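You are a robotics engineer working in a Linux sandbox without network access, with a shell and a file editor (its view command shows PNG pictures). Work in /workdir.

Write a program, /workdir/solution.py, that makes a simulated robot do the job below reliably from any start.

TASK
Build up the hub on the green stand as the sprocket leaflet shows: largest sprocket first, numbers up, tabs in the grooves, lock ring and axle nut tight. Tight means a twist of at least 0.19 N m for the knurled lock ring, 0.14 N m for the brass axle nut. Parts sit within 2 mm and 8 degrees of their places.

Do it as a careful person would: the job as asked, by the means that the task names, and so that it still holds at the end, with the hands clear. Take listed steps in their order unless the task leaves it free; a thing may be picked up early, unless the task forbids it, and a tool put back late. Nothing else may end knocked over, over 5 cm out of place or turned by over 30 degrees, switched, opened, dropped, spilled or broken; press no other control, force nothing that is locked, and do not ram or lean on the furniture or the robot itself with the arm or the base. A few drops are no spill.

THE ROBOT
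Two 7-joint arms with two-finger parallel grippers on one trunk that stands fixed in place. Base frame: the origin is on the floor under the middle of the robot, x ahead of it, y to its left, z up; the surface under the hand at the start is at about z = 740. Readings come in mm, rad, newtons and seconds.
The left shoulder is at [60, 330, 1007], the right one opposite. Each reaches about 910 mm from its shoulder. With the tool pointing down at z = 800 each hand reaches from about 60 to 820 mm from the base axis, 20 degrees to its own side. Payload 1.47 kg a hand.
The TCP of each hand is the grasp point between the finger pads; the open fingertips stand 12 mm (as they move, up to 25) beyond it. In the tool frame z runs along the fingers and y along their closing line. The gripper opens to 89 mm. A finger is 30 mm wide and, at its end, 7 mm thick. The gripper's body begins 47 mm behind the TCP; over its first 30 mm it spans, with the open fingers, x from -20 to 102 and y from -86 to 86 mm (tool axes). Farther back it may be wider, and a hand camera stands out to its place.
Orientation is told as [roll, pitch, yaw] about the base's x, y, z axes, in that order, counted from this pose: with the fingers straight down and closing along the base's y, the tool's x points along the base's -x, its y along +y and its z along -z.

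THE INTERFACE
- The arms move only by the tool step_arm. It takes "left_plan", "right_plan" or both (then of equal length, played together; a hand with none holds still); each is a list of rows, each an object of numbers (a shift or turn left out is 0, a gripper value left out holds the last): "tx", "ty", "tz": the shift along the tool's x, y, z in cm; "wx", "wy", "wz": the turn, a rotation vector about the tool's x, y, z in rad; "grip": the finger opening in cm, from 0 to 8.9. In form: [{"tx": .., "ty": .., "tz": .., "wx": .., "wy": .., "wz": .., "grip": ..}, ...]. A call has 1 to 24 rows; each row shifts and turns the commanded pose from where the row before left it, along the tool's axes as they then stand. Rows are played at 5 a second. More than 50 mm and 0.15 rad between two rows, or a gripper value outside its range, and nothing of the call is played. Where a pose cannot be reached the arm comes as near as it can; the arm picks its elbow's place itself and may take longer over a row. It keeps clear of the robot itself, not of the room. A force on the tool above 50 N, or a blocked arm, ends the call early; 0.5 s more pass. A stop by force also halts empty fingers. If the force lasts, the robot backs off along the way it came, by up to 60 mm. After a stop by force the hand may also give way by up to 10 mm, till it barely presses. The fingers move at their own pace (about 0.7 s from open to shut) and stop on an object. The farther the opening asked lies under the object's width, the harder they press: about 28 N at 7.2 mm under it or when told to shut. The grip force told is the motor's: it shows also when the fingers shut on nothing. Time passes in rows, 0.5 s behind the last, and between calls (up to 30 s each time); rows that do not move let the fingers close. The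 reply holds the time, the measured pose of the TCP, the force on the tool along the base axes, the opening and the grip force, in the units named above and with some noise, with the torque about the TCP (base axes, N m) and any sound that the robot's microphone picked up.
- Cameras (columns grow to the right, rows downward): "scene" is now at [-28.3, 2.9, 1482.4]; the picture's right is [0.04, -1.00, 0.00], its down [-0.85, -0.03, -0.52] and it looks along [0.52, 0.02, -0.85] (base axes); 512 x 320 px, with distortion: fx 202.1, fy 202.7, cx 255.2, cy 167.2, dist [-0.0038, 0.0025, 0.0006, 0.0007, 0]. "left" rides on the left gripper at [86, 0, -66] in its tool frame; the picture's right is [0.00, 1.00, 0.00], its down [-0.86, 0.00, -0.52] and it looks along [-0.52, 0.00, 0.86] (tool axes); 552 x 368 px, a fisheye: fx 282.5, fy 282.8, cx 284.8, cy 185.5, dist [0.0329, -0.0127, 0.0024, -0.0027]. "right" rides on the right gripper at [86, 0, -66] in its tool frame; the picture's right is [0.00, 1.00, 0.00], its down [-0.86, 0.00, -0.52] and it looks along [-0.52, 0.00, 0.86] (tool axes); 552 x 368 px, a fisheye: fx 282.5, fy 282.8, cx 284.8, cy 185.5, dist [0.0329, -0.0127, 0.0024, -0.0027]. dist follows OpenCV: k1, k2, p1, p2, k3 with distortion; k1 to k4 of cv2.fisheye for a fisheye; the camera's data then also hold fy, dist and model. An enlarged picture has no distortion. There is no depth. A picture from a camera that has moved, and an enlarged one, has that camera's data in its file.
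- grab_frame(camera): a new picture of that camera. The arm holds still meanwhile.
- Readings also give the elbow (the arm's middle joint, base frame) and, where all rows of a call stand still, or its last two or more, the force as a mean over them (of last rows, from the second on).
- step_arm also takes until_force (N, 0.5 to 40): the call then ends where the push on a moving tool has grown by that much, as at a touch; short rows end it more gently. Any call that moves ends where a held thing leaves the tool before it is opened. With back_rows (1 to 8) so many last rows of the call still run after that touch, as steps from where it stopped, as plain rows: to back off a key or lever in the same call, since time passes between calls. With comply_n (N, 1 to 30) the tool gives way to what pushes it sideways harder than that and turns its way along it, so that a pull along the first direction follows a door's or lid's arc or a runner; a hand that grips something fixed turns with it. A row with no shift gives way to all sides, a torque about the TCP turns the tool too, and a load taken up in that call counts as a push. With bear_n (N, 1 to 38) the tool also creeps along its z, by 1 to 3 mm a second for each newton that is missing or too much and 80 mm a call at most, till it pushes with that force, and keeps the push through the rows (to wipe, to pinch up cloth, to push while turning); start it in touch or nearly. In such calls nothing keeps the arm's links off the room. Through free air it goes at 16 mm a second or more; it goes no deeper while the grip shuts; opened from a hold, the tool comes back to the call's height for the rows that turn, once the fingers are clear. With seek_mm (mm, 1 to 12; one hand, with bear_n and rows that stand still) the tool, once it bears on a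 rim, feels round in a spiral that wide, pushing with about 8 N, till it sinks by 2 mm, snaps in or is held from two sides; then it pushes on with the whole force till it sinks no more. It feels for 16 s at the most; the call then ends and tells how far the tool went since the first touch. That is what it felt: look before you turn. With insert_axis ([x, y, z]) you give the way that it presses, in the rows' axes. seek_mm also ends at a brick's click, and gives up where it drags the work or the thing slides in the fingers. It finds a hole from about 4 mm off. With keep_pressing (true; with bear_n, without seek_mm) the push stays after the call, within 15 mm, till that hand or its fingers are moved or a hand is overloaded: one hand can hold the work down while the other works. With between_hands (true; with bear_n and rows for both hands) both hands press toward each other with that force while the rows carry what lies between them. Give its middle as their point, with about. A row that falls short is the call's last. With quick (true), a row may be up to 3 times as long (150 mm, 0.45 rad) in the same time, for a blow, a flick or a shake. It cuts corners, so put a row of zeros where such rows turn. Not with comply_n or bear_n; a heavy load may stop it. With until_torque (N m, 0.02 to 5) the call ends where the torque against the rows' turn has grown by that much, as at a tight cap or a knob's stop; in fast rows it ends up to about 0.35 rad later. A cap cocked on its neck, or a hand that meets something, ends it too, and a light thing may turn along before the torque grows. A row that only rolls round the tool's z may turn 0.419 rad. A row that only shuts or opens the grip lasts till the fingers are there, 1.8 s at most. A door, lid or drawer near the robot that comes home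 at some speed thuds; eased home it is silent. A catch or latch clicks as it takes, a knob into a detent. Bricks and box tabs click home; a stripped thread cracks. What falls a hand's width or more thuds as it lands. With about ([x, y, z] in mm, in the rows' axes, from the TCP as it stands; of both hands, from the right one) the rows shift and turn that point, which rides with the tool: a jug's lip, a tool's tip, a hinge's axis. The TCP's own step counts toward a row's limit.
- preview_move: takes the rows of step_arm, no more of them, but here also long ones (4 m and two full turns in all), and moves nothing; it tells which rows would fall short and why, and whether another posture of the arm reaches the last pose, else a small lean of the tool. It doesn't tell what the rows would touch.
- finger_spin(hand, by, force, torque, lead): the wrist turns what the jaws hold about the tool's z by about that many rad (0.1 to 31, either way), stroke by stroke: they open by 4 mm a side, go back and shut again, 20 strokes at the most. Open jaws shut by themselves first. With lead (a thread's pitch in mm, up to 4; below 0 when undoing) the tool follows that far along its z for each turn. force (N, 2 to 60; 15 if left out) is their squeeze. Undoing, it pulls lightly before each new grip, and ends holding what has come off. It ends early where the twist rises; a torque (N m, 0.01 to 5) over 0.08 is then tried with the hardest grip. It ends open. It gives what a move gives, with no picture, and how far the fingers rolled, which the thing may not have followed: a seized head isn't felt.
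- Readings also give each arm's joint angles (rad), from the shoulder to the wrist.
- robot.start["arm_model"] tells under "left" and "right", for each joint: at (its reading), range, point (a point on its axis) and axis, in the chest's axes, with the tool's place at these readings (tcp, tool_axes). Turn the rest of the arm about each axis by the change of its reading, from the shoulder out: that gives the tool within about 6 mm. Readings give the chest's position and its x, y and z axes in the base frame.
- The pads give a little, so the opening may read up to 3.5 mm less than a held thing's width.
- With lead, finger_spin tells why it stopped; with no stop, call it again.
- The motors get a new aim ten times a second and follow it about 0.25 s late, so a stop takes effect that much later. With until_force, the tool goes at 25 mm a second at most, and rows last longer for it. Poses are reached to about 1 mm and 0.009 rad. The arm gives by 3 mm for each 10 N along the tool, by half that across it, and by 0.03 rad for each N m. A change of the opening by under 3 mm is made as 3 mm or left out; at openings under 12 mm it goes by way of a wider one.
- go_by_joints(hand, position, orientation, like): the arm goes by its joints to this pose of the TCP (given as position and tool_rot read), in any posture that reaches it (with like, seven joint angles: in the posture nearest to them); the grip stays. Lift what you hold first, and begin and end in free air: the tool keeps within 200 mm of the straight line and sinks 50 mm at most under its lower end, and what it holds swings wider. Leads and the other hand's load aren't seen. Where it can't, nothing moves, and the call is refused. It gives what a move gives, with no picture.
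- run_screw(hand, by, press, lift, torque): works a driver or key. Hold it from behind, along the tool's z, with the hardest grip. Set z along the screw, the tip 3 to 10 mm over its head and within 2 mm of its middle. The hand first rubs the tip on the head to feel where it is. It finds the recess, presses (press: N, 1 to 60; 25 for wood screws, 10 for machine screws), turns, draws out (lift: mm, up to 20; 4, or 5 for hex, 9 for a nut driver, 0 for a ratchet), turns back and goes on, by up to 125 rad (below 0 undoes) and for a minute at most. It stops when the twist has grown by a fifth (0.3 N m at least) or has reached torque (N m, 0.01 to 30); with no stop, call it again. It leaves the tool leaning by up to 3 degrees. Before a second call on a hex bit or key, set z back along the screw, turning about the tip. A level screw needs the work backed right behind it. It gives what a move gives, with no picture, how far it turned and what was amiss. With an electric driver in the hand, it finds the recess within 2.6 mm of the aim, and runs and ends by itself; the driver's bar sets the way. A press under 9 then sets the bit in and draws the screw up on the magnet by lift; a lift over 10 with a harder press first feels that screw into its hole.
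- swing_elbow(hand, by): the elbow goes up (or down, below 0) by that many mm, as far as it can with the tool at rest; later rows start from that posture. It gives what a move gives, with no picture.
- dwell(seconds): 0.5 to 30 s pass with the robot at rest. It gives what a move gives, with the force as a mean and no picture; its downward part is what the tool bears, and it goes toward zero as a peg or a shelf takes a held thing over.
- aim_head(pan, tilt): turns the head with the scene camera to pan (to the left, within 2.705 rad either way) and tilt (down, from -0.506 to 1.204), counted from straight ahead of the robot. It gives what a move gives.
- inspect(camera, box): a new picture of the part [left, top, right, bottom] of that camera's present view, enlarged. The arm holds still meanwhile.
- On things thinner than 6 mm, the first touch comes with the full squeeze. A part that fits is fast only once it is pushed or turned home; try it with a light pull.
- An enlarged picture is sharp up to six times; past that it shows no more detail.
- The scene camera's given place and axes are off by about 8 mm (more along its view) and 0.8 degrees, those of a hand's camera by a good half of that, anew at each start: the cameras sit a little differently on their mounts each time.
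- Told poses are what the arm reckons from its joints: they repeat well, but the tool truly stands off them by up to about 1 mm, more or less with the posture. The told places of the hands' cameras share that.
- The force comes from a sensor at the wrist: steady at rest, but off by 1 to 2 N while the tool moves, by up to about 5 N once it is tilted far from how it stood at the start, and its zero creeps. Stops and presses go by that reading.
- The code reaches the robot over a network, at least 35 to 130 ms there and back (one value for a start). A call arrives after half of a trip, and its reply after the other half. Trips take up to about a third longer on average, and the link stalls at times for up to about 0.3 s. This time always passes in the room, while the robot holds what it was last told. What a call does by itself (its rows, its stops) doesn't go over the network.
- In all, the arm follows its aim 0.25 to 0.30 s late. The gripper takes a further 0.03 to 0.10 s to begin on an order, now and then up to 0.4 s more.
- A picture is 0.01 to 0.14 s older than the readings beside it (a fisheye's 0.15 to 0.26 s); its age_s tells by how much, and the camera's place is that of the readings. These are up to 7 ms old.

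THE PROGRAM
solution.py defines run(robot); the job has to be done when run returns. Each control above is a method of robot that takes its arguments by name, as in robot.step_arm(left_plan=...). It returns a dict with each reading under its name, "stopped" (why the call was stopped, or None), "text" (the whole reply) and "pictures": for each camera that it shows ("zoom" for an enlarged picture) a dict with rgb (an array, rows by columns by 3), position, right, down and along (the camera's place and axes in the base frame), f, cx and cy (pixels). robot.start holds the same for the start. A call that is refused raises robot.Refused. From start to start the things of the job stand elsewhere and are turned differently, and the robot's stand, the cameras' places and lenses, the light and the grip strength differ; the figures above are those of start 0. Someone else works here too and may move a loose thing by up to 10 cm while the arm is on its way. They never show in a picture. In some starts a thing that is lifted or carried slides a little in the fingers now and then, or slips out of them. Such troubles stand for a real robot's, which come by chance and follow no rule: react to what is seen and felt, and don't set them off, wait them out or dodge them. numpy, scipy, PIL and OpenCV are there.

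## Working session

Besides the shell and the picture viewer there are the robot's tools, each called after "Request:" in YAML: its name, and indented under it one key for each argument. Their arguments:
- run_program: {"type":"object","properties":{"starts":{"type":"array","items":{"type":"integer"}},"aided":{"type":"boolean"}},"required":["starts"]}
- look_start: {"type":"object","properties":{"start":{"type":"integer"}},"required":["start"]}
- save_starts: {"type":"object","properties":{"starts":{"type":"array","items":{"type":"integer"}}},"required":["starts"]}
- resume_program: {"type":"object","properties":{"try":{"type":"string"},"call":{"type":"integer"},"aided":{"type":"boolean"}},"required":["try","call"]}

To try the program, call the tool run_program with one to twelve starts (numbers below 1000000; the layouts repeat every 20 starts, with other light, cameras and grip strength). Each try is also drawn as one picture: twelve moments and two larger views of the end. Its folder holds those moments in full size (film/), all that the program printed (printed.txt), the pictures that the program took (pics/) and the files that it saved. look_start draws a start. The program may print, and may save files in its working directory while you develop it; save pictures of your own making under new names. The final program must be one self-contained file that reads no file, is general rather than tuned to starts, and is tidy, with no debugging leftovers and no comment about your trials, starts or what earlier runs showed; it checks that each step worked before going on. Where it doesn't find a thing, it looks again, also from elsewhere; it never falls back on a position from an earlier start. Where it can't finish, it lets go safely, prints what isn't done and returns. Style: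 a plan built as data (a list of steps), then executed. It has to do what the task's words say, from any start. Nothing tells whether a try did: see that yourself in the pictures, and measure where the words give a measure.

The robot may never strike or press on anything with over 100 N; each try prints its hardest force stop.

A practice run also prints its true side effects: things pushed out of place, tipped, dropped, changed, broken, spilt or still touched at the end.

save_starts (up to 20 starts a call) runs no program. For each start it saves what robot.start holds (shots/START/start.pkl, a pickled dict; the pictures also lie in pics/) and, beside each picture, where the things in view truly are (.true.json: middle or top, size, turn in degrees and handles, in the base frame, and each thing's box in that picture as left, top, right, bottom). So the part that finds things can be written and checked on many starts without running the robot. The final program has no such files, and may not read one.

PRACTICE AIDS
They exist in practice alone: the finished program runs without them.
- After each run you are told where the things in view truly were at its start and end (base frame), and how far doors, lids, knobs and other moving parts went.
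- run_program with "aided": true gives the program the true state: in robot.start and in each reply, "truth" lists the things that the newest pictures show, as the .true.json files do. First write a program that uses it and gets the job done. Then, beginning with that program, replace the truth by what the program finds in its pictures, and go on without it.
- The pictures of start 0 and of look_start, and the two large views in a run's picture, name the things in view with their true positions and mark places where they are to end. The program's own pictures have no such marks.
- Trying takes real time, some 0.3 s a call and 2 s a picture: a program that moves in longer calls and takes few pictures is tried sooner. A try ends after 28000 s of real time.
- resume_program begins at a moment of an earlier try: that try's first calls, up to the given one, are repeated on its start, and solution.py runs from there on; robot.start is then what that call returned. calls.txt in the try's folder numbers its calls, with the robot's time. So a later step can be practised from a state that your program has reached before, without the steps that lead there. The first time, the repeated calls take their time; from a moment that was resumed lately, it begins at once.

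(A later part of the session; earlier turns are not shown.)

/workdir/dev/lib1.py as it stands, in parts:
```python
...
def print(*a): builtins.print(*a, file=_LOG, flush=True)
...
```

Request:
run_program:
  starts: [500,501,502,503,504,505,506,507,508,509]

```text
start 500: the program ran to its end; ended at 1206 s after 551 calls; force stops 0; side effects: none; picture: runs/061_start500/film.png
truly, at the start (base frame, mm): spoke guard middle [518.0, 270.0, 762.0], turned -90.0 degrees; twenty-eight-tooth sprocket middle [522.0, 120.0, 762.0], turned -90.0 degrees; spacer ring middle [302.0, 181.0, 760.0], turned -90.0 degrees; twenty-four-tooth sprocket middle [525.0, -340.0, 762.0], turned -90.0 degrees; spacer ring middle [308.0, 111.0, 760.0], turned -90.0 degrees; twenty-one-tooth sprocket middle [360.0, 265.0, 762.0], turned -90.0 degrees; spacer ring middle [308.0, 41.0, 760.0], turned -90.0 degrees; nineteen-tooth sprocket middle [535.0, -210.0, 762.0], turned -90.0 degrees; spacer ring middle [308.0, -123.0, 760.0], turned -90.0 degrees; seventeen-tooth sprocket middle [395.0, 139.0, 762.0], turned -90.0 degrees; spacer ring middle [315.0, -191.0, 760.0], turned -90.0 degrees; fifteen-tooth sprocket middle [435.0, -191.0, 762.0], turned -90.0 degrees; spacer ring middle [318.0, -259.0, 760.0], turned -90.0 degrees; thirteen-tooth sprocket middle [312.0, -41.0, 762.0], turned -90.0 degrees; spacer ring middle [330.0, -327.0, 760.0], turned -90.0 degrees; twelve-tooth sprocket middle [418.0, -286.0, 762.0], turned -90.0 degrees
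truly, at the end (base frame, mm): spoke guard middle [435.0, -40.0, 838.0], turned -90.0 degrees; twenty-eight-tooth sprocket middle [435.0, -40.0, 840.0], turned -90.0 degrees; spacer ring middle [436.0, -40.0, 842.0], turned -90.0 degrees; twenty-four-tooth sprocket middle [435.0, -40.0, 845.0], turned -90.0 degrees; spacer ring middle [435.0, -40.0, 847.0], turned -91.0 degrees; twenty-one-tooth sprocket middle [435.0, -40.0, 850.0], turned -90.0 degrees; spacer ring middle [435.0, -40.0, 852.0], turned -90.0 degrees; nineteen-tooth sprocket middle [435.0, -40.0, 855.0], turned -90.0 degrees; spacer ring middle [435.0, -41.0, 857.0], turned -90.0 degrees; seventeen-tooth sprocket middle [435.0, -41.0, 859.0], turned -90.0 degrees; spacer ring middle [435.0, -40.0, 862.0], turned -89.0 degrees; fifteen-tooth sprocket middle [435.0, -41.0, 864.0], turned -89.0 degrees; spacer ring middle [435.0, -40.0, 867.0], turned -88.0 degrees; thirteen-tooth sprocket middle [435.0, -41.0, 869.0], turned -90.0 degrees; spacer ring middle [435.0, -41.0, 872.0], turned -91.0 degrees; twelve-tooth sprocket middle [435.0, -41.0, 874.0], turned -90.0 degrees
the hub is built up, with the lock ring and the axle nut tight

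start 501: the program ran to its end; ended at 1257 s after 586 calls; force stops 0; side effects: none; picture: runs/061_start501/film.png
truly, at the start (base frame, mm): spoke guard middle [468.0, 370.0, 762.0], turned -90.0 degrees; twenty-eight-tooth sprocket middle [472.0, 220.0, 762.0], turned -90.0 degrees; spacer ring middle [252.0, 281.0, 760.0], turned -90.0 degrees; twenty-four-tooth sprocket middle [475.0, -240.0, 762.0], turned -90.0 degrees; spacer ring middle [258.0, 211.0, 760.0], turned -90.0 degrees; twenty-one-tooth sprocket middle [310.0, 365.0, 762.0], turned -90.0 degrees; spacer ring middle [258.0, 141.0, 760.0], turned -90.0 degrees; nineteen-tooth sprocket middle [485.0, -110.0, 762.0], turned -90.0 degrees; spacer ring middle [258.0, -23.0, 760.0], turned -90.0 degrees; seventeen-tooth sprocket middle [345.0, 239.0, 762.0], turned -90.0 degrees; spacer ring middle [265.0, -91.0, 760.0], turned -90.0 degrees; fifteen-tooth sprocket middle [385.0, -91.0, 762.0], turned -90.0 degrees; spacer ring middle [268.0, -159.0, 760.0], turned -90.0 degrees; thirteen-tooth sprocket middle [262.0, 59.0, 762.0], turned -90.0 degrees; spacer ring middle [280.0, -227.0, 760.0], turned -90.0 degrees; twelve-tooth sprocket middle [368.0, -186.0, 762.0], turned -90.0 degrees
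truly, at the end (base frame, mm): spoke guard middle [385.0, 60.0, 838.0], turned -91.0 degrees; twenty-eight-tooth sprocket middle [385.0, 60.0, 840.0], turned -91.0 degrees; spacer ring middle [386.0, 59.0, 842.0], turned -88.0 degrees; twenty-four-tooth sprocket middle [385.0, 60.0, 845.0], turned -90.0 degrees; spacer ring middle [385.0, 60.0, 847.0], turned -90.0 degrees; twenty-one-tooth sprocket middle [385.0, 60.0, 850.0], turned -91.0 degrees; spacer ring middle [385.0, 59.0, 852.0], turned -91.0 degrees; nineteen-tooth sprocket middle [385.0, 60.0, 855.0], turned -91.0 degrees; spacer ring middle [385.0, 59.0, 857.0], turned -91.0 degrees; seventeen-tooth sprocket middle [385.0, 59.0, 859.0], turned -91.0 degrees; spacer ring middle [386.0, 59.0, 862.0], turned -90.0 degrees; fifteen-tooth sprocket middle [386.0, 59.0, 864.0], turned -90.0 degrees; thirteen-tooth sprocket middle [385.0, 59.0, 869.0], turned -91.0 degrees; spacer ring middle [386.0, 59.0, 872.0], turned -90.0 degrees; twelve-tooth sprocket middle [386.0, 59.0, 874.0], turned -90.0 degrees; axle sleeve middle [386.0, 60.0, 891.0], turned 31.0 degrees
trying again: the spacer ring is no longer where it was
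the hub is built up, with the lock ring and the axle nut tight

start 502: the program ran to its end; ended at 1285 s after 570 calls; force stops 0; side effects: none; picture: runs/061_start502/film.png
truly, at the start (base frame, mm): spoke guard middle [518.0, 320.0, 762.0], turned -90.0 degrees; twenty-eight-tooth sprocket middle [522.0, 170.0, 762.0], turned -90.0 degrees; spacer ring middle [302.0, 231.0, 760.0], turned -90.0 degrees; twenty-four-tooth sprocket middle [525.0, -290.0, 762.0], turned -90.0 degrees; spacer ring middle [308.0, 161.0, 760.0], turned -90.0 degrees; twenty-one-tooth sprocket middle [360.0, 315.0, 762.0], turned -90.0 degrees; spacer ring middle [308.0, 91.0, 760.0], turned -90.0 degrees; nineteen-tooth sprocket middle [535.0, -160.0, 762.0], turned -90.0 degrees; spacer ring middle [308.0, -73.0, 760.0], turned -90.0 degrees; seventeen-tooth sprocket middle [395.0, 189.0, 762.0], turned -90.0 degrees; spacer ring middle [315.0, -141.0, 760.0], turned -90.0 degrees; fifteen-tooth sprocket middle [435.0, -141.0, 762.0], turned -90.0 degrees; spacer ring middle [318.0, -209.0, 760.0], turned -90.0 degrees; thirteen-tooth sprocket middle [312.0, 9.0, 762.0], turned -90.0 degrees; spacer ring middle [330.0, -277.0, 760.0], turned -90.0 degrees; twelve-tooth sprocket middle [418.0, -236.0, 762.0], turned -90.0 degrees
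truly, at the end (base frame, mm): spoke guard middle [435.0, 10.0, 838.0], turned -90.0 degrees; twenty-eight-tooth sprocket middle [435.0, 10.0, 840.0], turned -90.0 degrees; spacer ring middle [435.0, 10.0, 842.0], turned -90.0 degrees; twenty-four-tooth sprocket middle [435.0, 10.0, 845.0], turned -90.0 degrees; spacer ring middle [435.0, 9.0, 847.0], turned -90.0 degrees; twenty-one-tooth sprocket middle [435.0, 10.0, 850.0], turned -90.0 degrees; spacer ring middle [435.0, 9.0, 852.0], turned -90.0 degrees; nineteen-tooth sprocket middle [435.0, 10.0, 855.0], turned -90.0 degrees; spacer ring middle [435.0, 9.0, 857.0], turned -91.0 degrees; seventeen-tooth sprocket middle [435.0, 9.0, 859.0], turned -90.0 degrees; spacer ring middle [435.0, 9.0, 862.0], turned -90.0 degrees; fifteen-tooth sprocket middle [435.0, 9.0, 864.0], turned -90.0 degrees; spacer ring middle [435.0, 10.0, 867.0], turned -90.0 degrees; thirteen-tooth sprocket middle [435.0, 9.0, 869.0], turned -90.0 degrees; spacer ring middle [435.0, 9.0, 872.0], turned -90.0 degrees; twelve-tooth sprocket middle [435.0, 10.0, 874.0], turned -90.0 degrees
the hub is built up, with the lock ring and the axle nut tight

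start 503: the program ran to its end; ended at 1228 s after 539 calls; force stops 0; side effects: none; picture: runs/061_start503/film.png
truly, at the start (base frame, mm): spoke guard middle [568.0, 270.0, 762.0], turned -90.0 degrees; twenty-eight-tooth sprocket middle [572.0, 120.0, 762.0], turned -90.0 degrees; spacer ring middle [352.0, 181.0, 760.0], turned -90.0 degrees; twenty-four-tooth sprocket middle [575.0, -340.0, 762.0], turned -90.0 degrees; spacer ring middle [358.0, 111.0, 760.0], turned -90.0 degrees; twenty-one-tooth sprocket middle [410.0, 265.0, 762.0], turned -90.0 degrees; spacer ring middle [358.0, 41.0, 760.0], turned -90.0 degrees; nineteen-tooth sprocket middle [585.0, -210.0, 762.0], turned -90.0 degrees; spacer ring middle [358.0, -123.0, 760.0], turned -90.0 degrees; seventeen-tooth sprocket middle [445.0, 139.0, 762.0], turned -90.0 degrees; spacer ring middle [365.0, -190.0, 760.0], turned -90.0 degrees; fifteen-tooth sprocket middle [485.0, -191.0, 762.0], turned -90.0 degrees; spacer ring middle [368.0, -258.0, 760.0], turned -90.0 degrees; thirteen-tooth sprocket middle [362.0, -41.0, 762.0], turned -90.0 degrees; spacer ring middle [380.0, -326.0, 760.0], turned -90.0 degrees; twelve-tooth sprocket middle [468.0, -286.0, 762.0], turned -90.0 degrees
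truly, at the end (base frame, mm): spoke guard middle [485.0, -40.0, 838.0], turned -90.0 degrees; twenty-eight-tooth sprocket middle [485.0, -40.0, 840.0], turned -90.0 degrees; spacer ring middle [485.0, -40.0, 842.0], turned -90.0 degrees; twenty-four-tooth sprocket middle [485.0, -40.0, 845.0], turned -90.0 degrees; spacer ring middle [485.0, -40.0, 847.0], turned -90.0 degrees; twenty-one-tooth sprocket middle [485.0, -40.0, 850.0], turned -90.0 degrees; spacer ring middle [485.0, -40.0, 852.0], turned -90.0 degrees; nineteen-tooth sprocket middle [485.0, -40.0, 855.0], turned -90.0 degrees; spacer ring middle [485.0, -40.0, 857.0], turned -90.0 degrees; seventeen-tooth sprocket middle [485.0, -41.0, 859.0], turned -91.0 degrees; spacer ring middle [485.0, -41.0, 862.0], turned -91.0 degrees; fifteen-tooth sprocket middle [485.0, -41.0, 864.0], turned -90.0 degrees; spacer ring middle [485.0, -41.0, 867.0], turned -90.0 degrees; thirteen-tooth sprocket middle [485.0, -41.0, 869.0], turned -91.0 degrees; spacer ring middle [485.0, -41.0, 872.0], turned -92.0 degrees; twelve-tooth sprocket middle [485.0, -41.0, 874.0], turned -90.0 degrees
the hub is built up, with the lock ring and the axle nut tight

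start 504: the program ran to its end; ended at 1168 s after 534 calls; force stops 0; side effects: none; picture: runs/061_start504/film.png
truly, at the start (base frame, mm): spoke guard middle [618.0, 370.0, 762.0], turned -90.0 degrees; twenty-eight-tooth sprocket middle [622.0, 220.0, 762.0], turned -90.0 degrees; spacer ring middle [402.0, 282.0, 760.0], turned -90.0 degrees; twenty-four-tooth sprocket middle [625.0, -240.0, 762.0], turned -90.0 degrees; spacer ring middle [408.0, 212.0, 760.0], turned -90.0 degrees; twenty-one-tooth sprocket middle [460.0, 365.0, 762.0], turned -90.0 degrees; spacer ring middle [408.0, 142.0, 760.0], turned -90.0 degrees; nineteen-tooth sprocket middle [635.0, -110.0, 762.0], turned -90.0 degrees; spacer ring middle [408.0, -22.0, 760.0], turned -90.0 degrees; seventeen-tooth sprocket middle [495.0, 239.0, 762.0], turned -90.0 degrees; spacer ring middle [415.0, -90.0, 760.0], turned -90.0 degrees; fifteen-tooth sprocket middle [535.0, -91.0, 762.0], turned -90.0 degrees; spacer ring middle [418.0, -158.0, 760.0], turned -90.0 degrees; thirteen-tooth sprocket middle [412.0, 59.0, 762.0], turned -90.0 degrees; spacer ring middle [430.0, -226.0, 760.0], turned -90.0 degrees; twelve-tooth sprocket middle [518.0, -186.0, 762.0], turned -90.0 degrees
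truly, at the end (base frame, mm): spoke guard middle [535.0, 60.0, 838.0], turned -90.0 degrees; twenty-eight-tooth sprocket middle [535.0, 60.0, 840.0], turned -90.0 degrees; spacer ring middle [535.0, 60.0, 842.0], turned -90.0 degrees; twenty-four-tooth sprocket middle [535.0, 60.0, 845.0], turned -90.0 degrees; spacer ring middle [535.0, 60.0, 847.0], turned -91.0 degrees; twenty-one-tooth sprocket middle [535.0, 60.0, 850.0], turned -90.0 degrees; spacer ring middle [535.0, 60.0, 852.0], turned -90.0 degrees; nineteen-tooth sprocket middle [535.0, 60.0, 855.0], turned -90.0 degrees; spacer ring middle [535.0, 59.0, 857.0], turned -91.0 degrees; seventeen-tooth sprocket middle [535.0, 59.0, 859.0], turned -90.0 degrees; spacer ring middle [535.0, 59.0, 862.0], turned -90.0 degrees; fifteen-tooth sprocket middle [535.0, 59.0, 864.0], turned -90.0 degrees; spacer ring middle [535.0, 60.0, 867.0], turned -90.0 degrees; thirteen-tooth sprocket middle [535.0, 59.0, 869.0], turned -91.0 degrees; spacer ring middle [535.0, 60.0, 872.0], turned -90.0 degrees; twelve-tooth sprocket middle [535.0, 60.0, 874.0], turned -90.0 degrees
the hub is built up, with the lock ring and the axle nut tight

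start 505: the program ran to its end; ended at 1148 s after 531 calls; force stops 0; side effects: none; picture: runs/061_start505/film.png
truly, at the start (base frame, mm): spoke guard middle [518.0, 220.0, 762.0], turned -90.0 degrees; twenty-eight-tooth sprocket middle [522.0, 70.0, 762.0], turned -90.0 degrees; spacer ring middle [302.0, 131.0, 760.0], turned -90.0 degrees; twenty-four-tooth sprocket middle [525.0, -390.0, 762.0], turned -90.0 degrees; spacer ring middle [308.0, 61.0, 760.0], turned -90.0 degrees; twenty-one-tooth sprocket middle [360.0, 215.0, 762.0], turned -90.0 degrees; spacer ring middle [308.0, -9.0, 760.0], turned -90.0 degrees; nineteen-tooth sprocket middle [535.0, -260.0, 762.0], turned -90.0 degrees; spacer ring middle [308.0, -173.0, 760.0], turned -90.0 degrees; seventeen-tooth sprocket middle [395.0, 89.0, 762.0], turned -90.0 degrees; spacer ring middle [315.0, -241.0, 760.0], turned -90.0 degrees; fifteen-tooth sprocket middle [435.0, -241.0, 762.0], turned -90.0 degrees; spacer ring middle [318.0, -309.0, 760.0], turned -90.0 degrees; thirteen-tooth sprocket middle [312.0, -91.0, 762.0], turned -90.0 degrees; spacer ring middle [330.0, -377.0, 760.0], turned -90.0 degrees; twelve-tooth sprocket middle [418.0, -336.0, 762.0], turned -90.0 degrees
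truly, at the end (base frame, mm): spoke guard middle [435.0, -90.0, 838.0], turned -90.0 degrees; twenty-eight-tooth sprocket middle [435.0, -90.0, 840.0], turned -90.0 degrees; spacer ring middle [435.0, -90.0, 842.0], turned -90.0 degrees; twenty-four-tooth sprocket middle [435.0, -90.0, 845.0], turned -90.0 degrees; spacer ring middle [436.0, -90.0, 847.0], turned -90.0 degrees; twenty-one-tooth sprocket middle [435.0, -90.0, 850.0], turned -90.0 degrees; spacer ring middle [435.0, -91.0, 852.0], turned -90.0 degrees; nineteen-tooth sprocket middle [435.0, -90.0, 855.0], turned -90.0 degrees; spacer ring middle [435.0, -90.0, 857.0], turned -90.0 degrees; seventeen-tooth sprocket middle [435.0, -91.0, 859.0], turned -90.0 degrees; spacer ring middle [435.0, -90.0, 862.0], turned -92.0 degrees; fifteen-tooth sprocket middle [435.0, -91.0, 864.0], turned -90.0 degrees; spacer ring middle [435.0, -91.0, 867.0], turned -90.0 degrees; thirteen-tooth sprocket middle [435.0, -91.0, 869.0], turned -90.0 degrees; spacer ring middle [435.0, -91.0, 872.0], turned -90.0 degrees; twelve-tooth sprocket middle [435.0, -91.0, 874.0], turned -90.0 degrees
the hub is built up, with the lock ring and the axle nut tight

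start 506: the program ran to its end; ended at 1363 s after 624 calls; force stops 0; side effects: none; picture: runs/061_start506/film.png
truly, at the start (base frame, mm): spoke guard middle [568.0, 220.0, 762.0], turned -90.0 degrees; twenty-eight-tooth sprocket middle [572.0, 70.0, 762.0], turned -90.0 degrees; spacer ring middle [352.0, 131.0, 760.0], turned -90.0 degrees; twenty-four-tooth sprocket middle [575.0, -390.0, 762.0], turned -90.0 degrees; spacer ring middle [358.0, 61.0, 760.0], turned -90.0 degrees; twenty-one-tooth sprocket middle [410.0, 215.0, 762.0], turned -90.0 degrees; spacer ring middle [358.0, -9.0, 760.0], turned -90.0 degrees; nineteen-tooth sprocket middle [585.0, -260.0, 762.0], turned -90.0 degrees; spacer ring middle [358.0, -173.0, 760.0], turned -90.0 degrees; seventeen-tooth sprocket middle [445.0, 89.0, 762.0], turned -90.0 degrees; spacer ring middle [365.0, -240.0, 760.0], turned -90.0 degrees; fifteen-tooth sprocket middle [485.0, -241.0, 762.0], turned -90.0 degrees; spacer ring middle [368.0, -308.0, 760.0], turned -90.0 degrees; thirteen-tooth sprocket middle [362.0, -91.0, 762.0], turned -90.0 degrees; spacer ring middle [380.0, -376.0, 760.0], turned -90.0 degrees; twelve-tooth sprocket middle [468.0, -336.0, 762.0], turned -90.0 degrees
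truly, at the end (base frame, mm): spoke guard middle [485.0, -90.0, 838.0], turned -90.0 degrees; twenty-eight-tooth sprocket middle [485.0, -90.0, 840.0], turned -90.0 degrees; spacer ring middle [486.0, -90.0, 842.0], turned -90.0 degrees; twenty-four-tooth sprocket middle [485.0, -90.0, 845.0], turned -90.0 degrees; spacer ring middle [485.0, -90.0, 847.0], turned -90.0 degrees; twenty-one-tooth sprocket middle [485.0, -90.0, 850.0], turned -90.0 degrees; spacer ring middle [485.0, -90.0, 852.0], turned -89.0 degrees; nineteen-tooth sprocket middle [485.0, -90.0, 855.0], turned -90.0 degrees; spacer ring middle [485.0, -91.0, 857.0], turned -90.0 degrees; seventeen-tooth sprocket middle [485.0, -91.0, 859.0], turned -91.0 degrees; spacer ring middle [485.0, -91.0, 862.0], turned -90.0 degrees; fifteen-tooth sprocket middle [485.0, -91.0, 864.0], turned -90.0 degrees; spacer ring middle [486.0, -90.0, 867.0], turned -15.0 degrees; thirteen-tooth sprocket middle [485.0, -91.0, 869.0], turned -89.0 degrees; spacer ring middle [485.0, -91.0, 872.0], turned -91.0 degrees; twelve-tooth sprocket middle [485.0, -91.0, 874.0], turned -90.0 degrees
trying again: the part slipped out of the left hand
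trying again: the part slipped out of the right hand
trying again: the part slipped out of the right hand
trying again: the sleeve is no longer where it was
the hub is built up, with the lock ring and the axle nut tight

start 507: the program ran to its end; ended at 1237 s after 548 calls; force stops 0; side effects: none; picture: runs/061_start507/film.png
truly, at the start (base frame, mm): spoke guard middle [518.0, 320.0, 762.0], turned -90.0 degrees; twenty-eight-tooth sprocket middle [522.0, 170.0, 762.0], turned -90.0 degrees; spacer ring middle [302.0, 231.0, 760.0], turned -90.0 degrees; twenty-four-tooth sprocket middle [525.0, -290.0, 762.0], turned -90.0 degrees; spacer ring middle [308.0, 161.0, 760.0], turned -90.0 degrees; twenty-one-tooth sprocket middle [360.0, 315.0, 762.0], turned -90.0 degrees; spacer ring middle [308.0, 91.0, 760.0], turned -90.0 degrees; nineteen-tooth sprocket middle [535.0, -160.0, 762.0], turned -90.0 degrees; spacer ring middle [308.0, -73.0, 760.0], turned -90.0 degrees; seventeen-tooth sprocket middle [395.0, 189.0, 762.0], turned -90.0 degrees; spacer ring middle [315.0, -141.0, 760.0], turned -90.0 degrees; fifteen-tooth sprocket middle [435.0, -141.0, 762.0], turned -90.0 degrees; spacer ring middle [318.0, -209.0, 760.0], turned -90.0 degrees; thirteen-tooth sprocket middle [312.0, 9.0, 762.0], turned -90.0 degrees; spacer ring middle [330.0, -277.0, 760.0], turned -90.0 degrees; twelve-tooth sprocket middle [418.0, -236.0, 762.0], turned -90.0 degrees
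truly, at the end (base frame, mm): spoke guard middle [435.0, 10.0, 838.0], turned -90.0 degrees; twenty-eight-tooth sprocket middle [435.0, 10.0, 840.0], turned -90.0 degrees; spacer ring middle [435.0, 10.0, 842.0], turned -94.0 degrees; twenty-four-tooth sprocket middle [435.0, 10.0, 845.0], turned -90.0 degrees; spacer ring middle [435.0, 10.0, 847.0], turned -91.0 degrees; twenty-one-tooth sprocket middle [435.0, 10.0, 850.0], turned -90.0 degrees; spacer ring middle [435.0, 9.0, 852.0], turned -91.0 degrees; nineteen-tooth sprocket middle [435.0, 10.0, 855.0], turned -90.0 degrees; spacer ring middle [435.0, 9.0, 857.0], turned -90.0 degrees; seventeen-tooth sprocket middle [435.0, 9.0, 859.0], turned -90.0 degrees; spacer ring middle [435.0, 10.0, 862.0], turned -91.0 degrees; fifteen-tooth sprocket middle [435.0, 9.0, 864.0], turned -90.0 degrees; spacer ring middle [435.0, 9.0, 867.0], turned -90.0 degrees; thirteen-tooth sprocket middle [435.0, 9.0, 869.0], turned -90.0 degrees; spacer ring middle [435.0, 9.0, 872.0], turned -90.0 degrees; twelve-tooth sprocket middle [435.0, 9.0, 874.0], turned -90.0 degrees
the hub is built up, with the lock ring and the axle nut tight

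start 508: the program ran to its end; ended at 1185 s after 528 calls; force stops 0; side effects: none; picture: runs/061_start508/film.png
truly, at the start (base frame, mm): spoke guard middle [518.0, 370.0, 762.0], turned -90.0 degrees; twenty-eight-tooth sprocket middle [522.0, 220.0, 762.0], turned -90.0 degrees; spacer ring middle [302.0, 281.0, 760.0], turned -90.0 degrees; twenty-four-tooth sprocket middle [525.0, -240.0, 762.0], turned -90.0 degrees; spacer ring middle [308.0, 211.0, 760.0], turned -90.0 degrees; twenty-one-tooth sprocket middle [360.0, 365.0, 762.0], turned -90.0 degrees; spacer ring middle [308.0, 141.0, 760.0], turned -90.0 degrees; nineteen-tooth sprocket middle [535.0, -110.0, 762.0], turned -90.0 degrees; spacer ring middle [308.0, -23.0, 760.0], turned -90.0 degrees; seventeen-tooth sprocket middle [395.0, 239.0, 762.0], turned -90.0 degrees; spacer ring middle [315.0, -91.0, 760.0], turned -90.0 degrees; fifteen-tooth sprocket middle [435.0, -91.0, 762.0], turned -90.0 degrees; spacer ring middle [318.0, -159.0, 760.0], turned -90.0 degrees; thirteen-tooth sprocket middle [312.0, 59.0, 762.0], turned -90.0 degrees; spacer ring middle [330.0, -227.0, 760.0], turned -90.0 degrees; twelve-tooth sprocket middle [418.0, -186.0, 762.0], turned -90.0 degrees
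truly, at the end (base frame, mm): spoke guard middle [435.0, 60.0, 838.0], turned -91.0 degrees; twenty-eight-tooth sprocket middle [435.0, 60.0, 840.0], turned -91.0 degrees; spacer ring middle [435.0, 59.0, 842.0], turned -90.0 degrees; twenty-four-tooth sprocket middle [435.0, 60.0, 845.0], turned -90.0 degrees; spacer ring middle [435.0, 59.0, 847.0], turned -88.0 degrees; twenty-one-tooth sprocket middle [435.0, 60.0, 850.0], turned -90.0 degrees; spacer ring middle [435.0, 59.0, 852.0], turned -89.0 degrees; nineteen-tooth sprocket middle [435.0, 60.0, 855.0], turned -90.0 degrees; spacer ring middle [435.0, 59.0, 857.0], turned -90.0 degrees; seventeen-tooth sprocket middle [435.0, 59.0, 859.0], turned -91.0 degrees; spacer ring middle [435.0, 59.0, 862.0], turned -93.0 degrees; fifteen-tooth sprocket middle [435.0, 59.0, 864.0], turned -90.0 degrees; spacer ring middle [435.0, 59.0, 867.0], turned -90.0 degrees; thirteen-tooth sprocket middle [435.0, 59.0, 869.0], turned -91.0 degrees; spacer ring middle [435.0, 59.0, 872.0], turned -90.0 degrees; twelve-tooth sprocket middle [435.0, 59.0, 874.0], turned -90.0 degrees
the hub is built up, with the lock ring and the axle nut tight

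start 509: the program ran to its end; ended at 1297 s after 597 calls; force stops 0; side effects: none; picture: runs/061_start509/film.png
truly, at the start (base frame, mm): spoke guard middle [468.0, 320.0, 762.0], turned -90.0 degrees; twenty-eight-tooth sprocket middle [472.0, 170.0, 762.0], turned -90.0 degrees; spacer ring middle [252.0, 231.0, 760.0], turned -90.0 degrees; twenty-four-tooth sprocket middle [475.0, -290.0, 762.0], turned -90.0 degrees; spacer ring middle [258.0, 161.0, 760.0], turned -90.0 degrees; twenty-one-tooth sprocket middle [310.0, 315.0, 762.0], turned -90.0 degrees; spacer ring middle [258.0, 91.0, 760.0], turned -90.0 degrees; nineteen-tooth sprocket middle [485.0, -160.0, 762.0], turned -90.0 degrees; spacer ring middle [258.0, -73.0, 760.0], turned -90.0 degrees; seventeen-tooth sprocket middle [345.0, 189.0, 762.0], turned -90.0 degrees; spacer ring middle [265.0, -141.0, 760.0], turned -90.0 degrees; fifteen-tooth sprocket middle [385.0, -141.0, 762.0], turned -90.0 degrees; spacer ring middle [268.0, -209.0, 760.0], turned -90.0 degrees; thirteen-tooth sprocket middle [262.0, 9.0, 762.0], turned -90.0 degrees; spacer ring middle [280.0, -277.0, 760.0], turned -90.0 degrees; twelve-tooth sprocket middle [368.0, -236.0, 762.0], turned -90.0 degrees
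truly, at the end (base frame, mm): spoke guard middle [385.0, 10.0, 838.0], turned -90.0 degrees; twenty-eight-tooth sprocket middle [385.0, 10.0, 840.0], turned -91.0 degrees; spacer ring middle [385.0, 9.0, 842.0], turned -92.0 degrees; twenty-four-tooth sprocket middle [385.0, 10.0, 845.0], turned -90.0 degrees; spacer ring middle [385.0, 9.0, 847.0], turned -90.0 degrees; twenty-one-tooth sprocket middle [385.0, 10.0, 850.0], turned -90.0 degrees; spacer ring middle [385.0, 9.0, 852.0], turned -90.0 degrees; nineteen-tooth sprocket middle [385.0, 10.0, 855.0], turned -90.0 degrees; spacer ring middle [385.0, 9.0, 857.0], turned -90.0 degrees; seventeen-tooth sprocket middle [385.0, 9.0, 859.0], turned -90.0 degrees; spacer ring middle [385.0, 9.0, 862.0], turned -90.0 degrees; fifteen-tooth sprocket middle [385.0, 9.0, 864.0], turned -90.0 degrees; spacer ring middle [385.0, 9.0, 867.0], turned -91.0 degrees; thirteen-tooth sprocket middle [385.0, 9.0, 869.0], turned -91.0 degrees; spacer ring middle [385.0, 9.0, 872.0], turned -90.0 degrees; twelve-tooth sprocket middle [385.0, 9.0, 874.0], turned -90.0 degrees
trying again: the part slipped out of the right hand
trying again: the part slipped out of the left hand
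the hub is built up, with the lock ring and the axle nut tight
```

```bash
cd /workdir; cmp solution.py bak/final3.py && cmp solution.py runs/061_start500/solution.py && echo "solution.py is the tested one"; ls runs/061_start500 runs/061_start500/film; ls runs/061_start500/pics | tail -4; grep finger_spin runs/061_start500/calls.txt; python3 - <<'EOF'
import cv2,glob,numpy as np
ims=[]
for s in range(500,510):
    f=sorted(glob.glob(f'/workdir/runs/061_start{s}/pics/*.png'))
    if not f: print(s,'no pics'); continue
    im=cv2.resize(cv2.imread(f[-1]),(380,380),interpolation=cv2.INTER_AREA); cv2.putText(im,str(s),(6,26),0,0.9,(0,255,255),2); ims.append(im); print(s,f[-1])
if len(ims)==10: cv2.imwrite('/tmp/ends.png',np.vstack([np.hstack(ims[:5]),np.hstack(ims[5:])]))
EOF
```

```text
solution.py is the tested one
runs/061_start500:
calls.txt
film
film.png
pics
printed.txt
solution.py

runs/061_start500/film:
00_0s.png
01_36s.png
02_84s.png
03_131s.png
04_186s.png
05_267s.png
06_338s.png
07_475s.png
08_655s.png
09_816s.png
10_1031s.png
11_1206s.png
585_zoom.json
585_zoom.png
604_zoom.json
604_zoom.png
462 929.3 s finger_spin
539 1119.5 s finger_spin
542 1182.5 s finger_spin
545 1197.7 s finger_spin
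500 /workdir/runs/061_start500/pics/604_zoom.png
501 /workdir/runs/061_start501/pics/642_zoom.png
502 /workdir/runs/061_start502/pics/627_zoom.png
503 /workdir/runs/061_start503/pics/593_zoom.png
504 /workdir/runs/061_start504/pics/589_zoom.png
505 /workdir/runs/061_start505/pics/585_zoom.png
506 /workdir/runs/061_start506/pics/681_zoom.png
507 /workdir/runs/061_start507/pics/603_zoom.png
508 /workdir/runs/061_start508/pics/581_zoom.png
509 /workdir/runs/061_start509/pics/651_zoom.png
```

View /workdir/runs/061_start506/film.png

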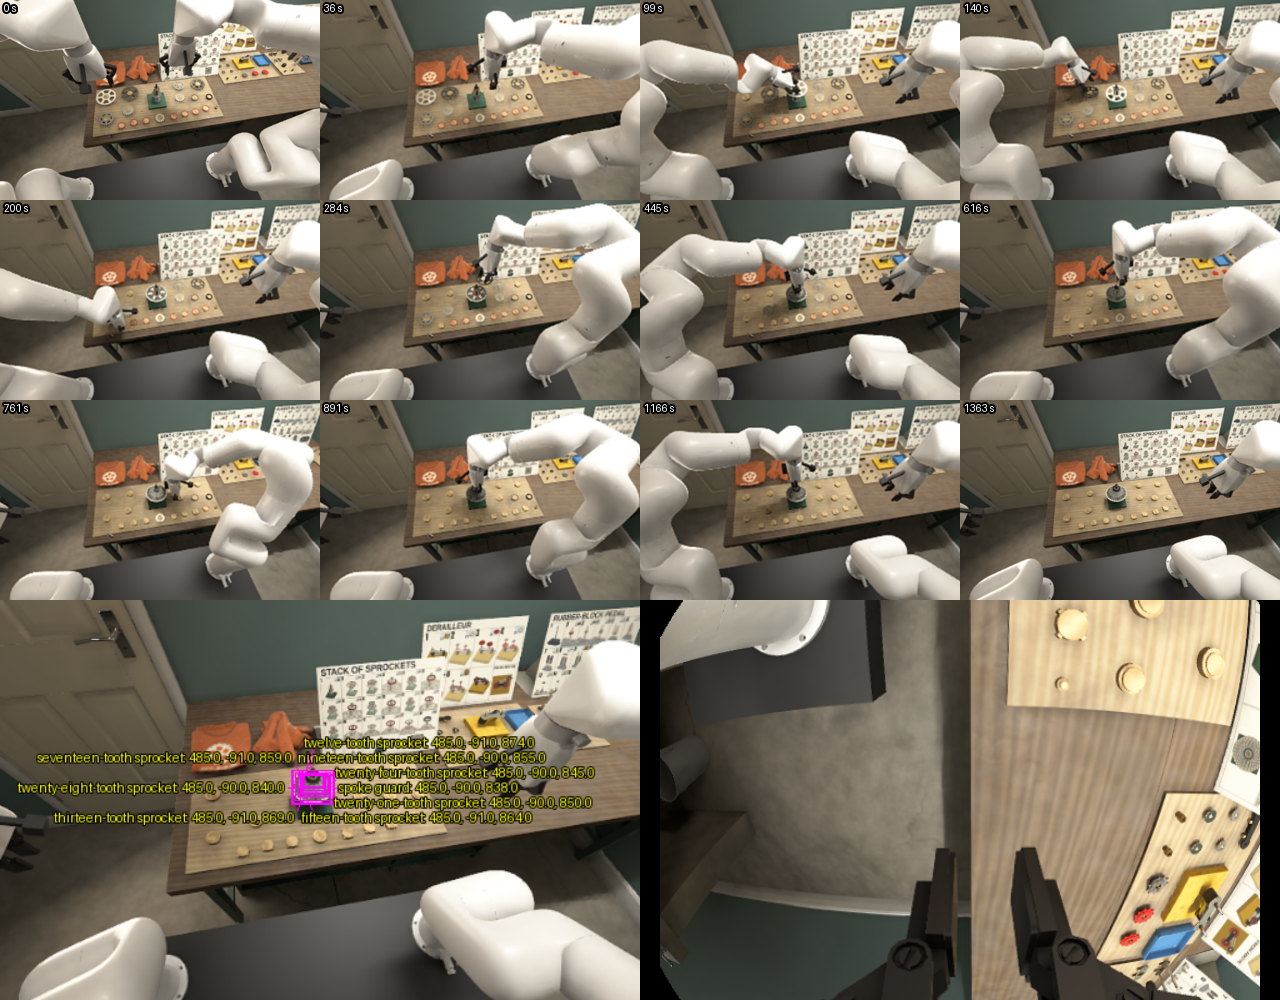

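View /tmp/ends.png

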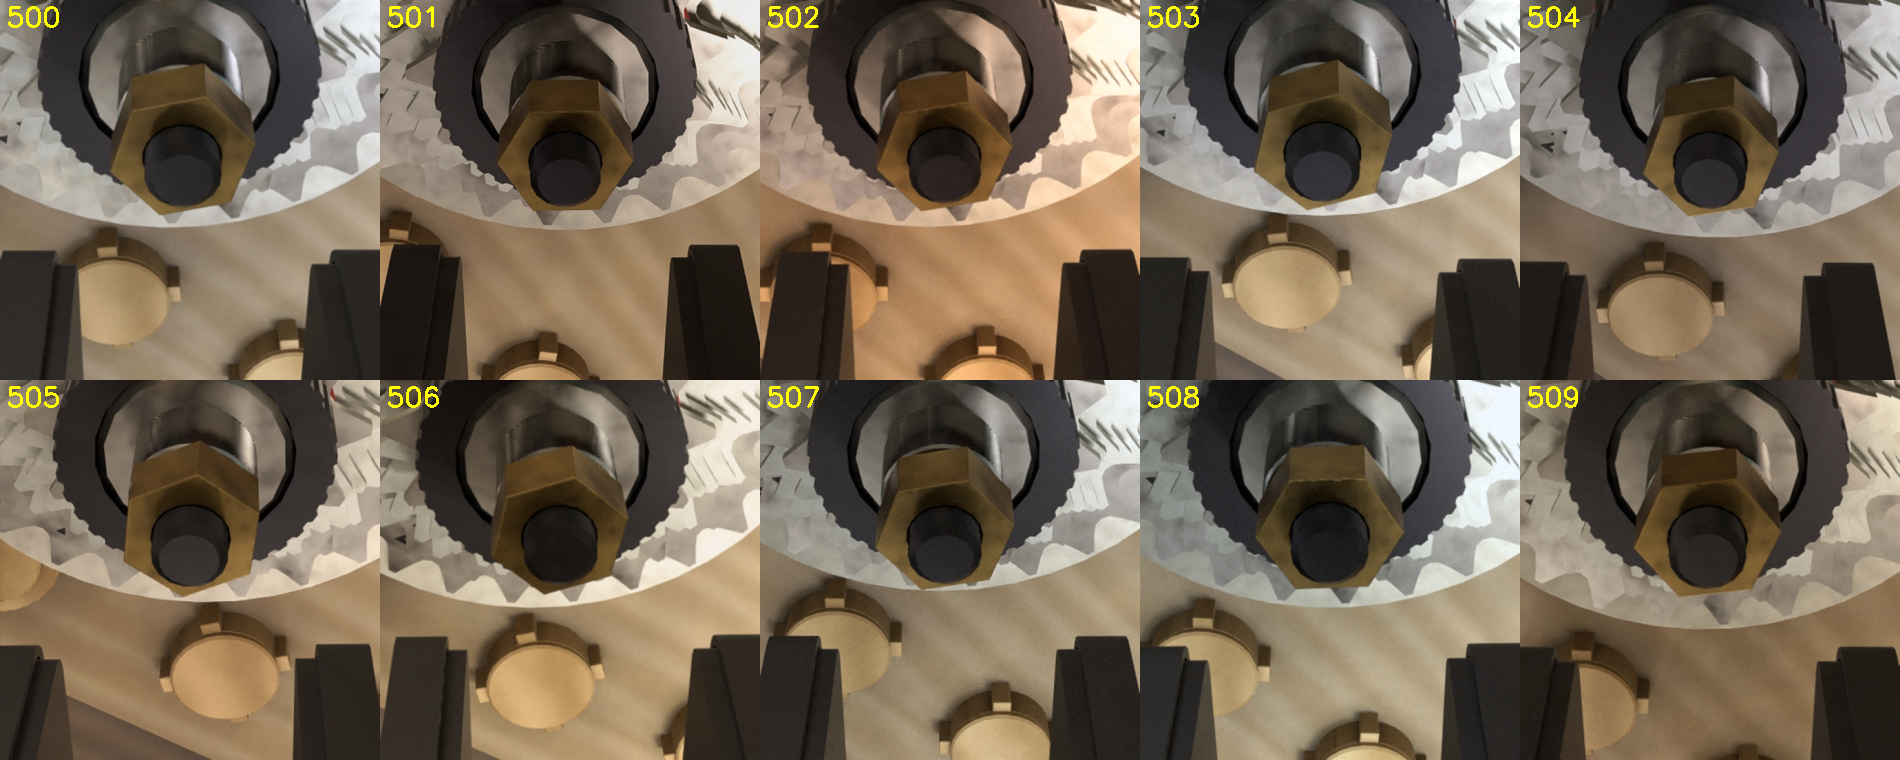

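```bash
cd /workdir && grep -h -A2 "fing [lr]" runs/043_start205/log.txt | cut -c1-420 | tail -16
```

```text
#476 t=944.2 fing r n=0 {'by': 31.0, 'lead': 1.0, 'torque': 0.28} p[435.0, -89.8, 903.6] r[0.002, 0.007, 2.904] F[-0.3, -0.4, -0.3] T[0.08, -0.03, 0.0] w=60.8 gf=0.1 q7=0.815 the twist at the wrist rose to the torque asked for 
    {'stopped': 'the twist at the wrist rose to the torque asked for', 'time': 944.2, 'fingers rolled': 18.658, 'strokes': 8}
   * spun 2.97 -2.3 60.8 the twist at the wrist rose to the torque asked for
--
#536 t=1118.0 fing r n=0 {'by': 31.0, 'lead': 1.0, 'torque': 0.2} p[435.1, -89.7, 927.7] r[0.004, -0.017, 1.033] F[0.0, -0.2, -0.4] T[0.06, 0.02, -0.01] w=27.7 gf=0.0 q7=2.653  
    {'stopped': None, 'time': 1118.0, 'fingers rolled': 19.373, 'strokes': 7}
   * spun 3.08 -2.4 27.7 None
--
#539 t=1181.6 fing r n=0 {'by': 31.0, 'lead': 1.0, 'torque': 0.2} p[434.9, -89.6, 923.5] r[-0.003, -0.024, 1.07] F[-0.2, -0.3, -0.6] T[0.06, -0.02, 0.0] w=30.8 gf=0.1 q7=2.618  
    {'stopped': None, 'time': 1181.6, 'fingers rolled': 18.326, 'strokes': 7}
   * spun 6.0 -6.6 30.8 None
--
#542 t=1209.4 fing r n=0 {'by': 23.70942493459158, 'lead': 1.0, 'torque': 0.2} p[434.5, -90.6, 924.1] r[-0.009, -0.021, 1.44] F[-0.2, -0.2, -0.3] T[0.06, 0.0, -0.01] w=27.7 gf=0.1 q7=2.244 the twist at the wrist rose to the torque asked for 
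    {'stopped': 'the twist at the wrist rose to the torque asked for', 'time': 1209.4, 'fingers rolled': 2.094, 'strokes': 5}
   * spun 6.33 -6.0 27.7 the twist at the wrist rose to the torque asked for
```

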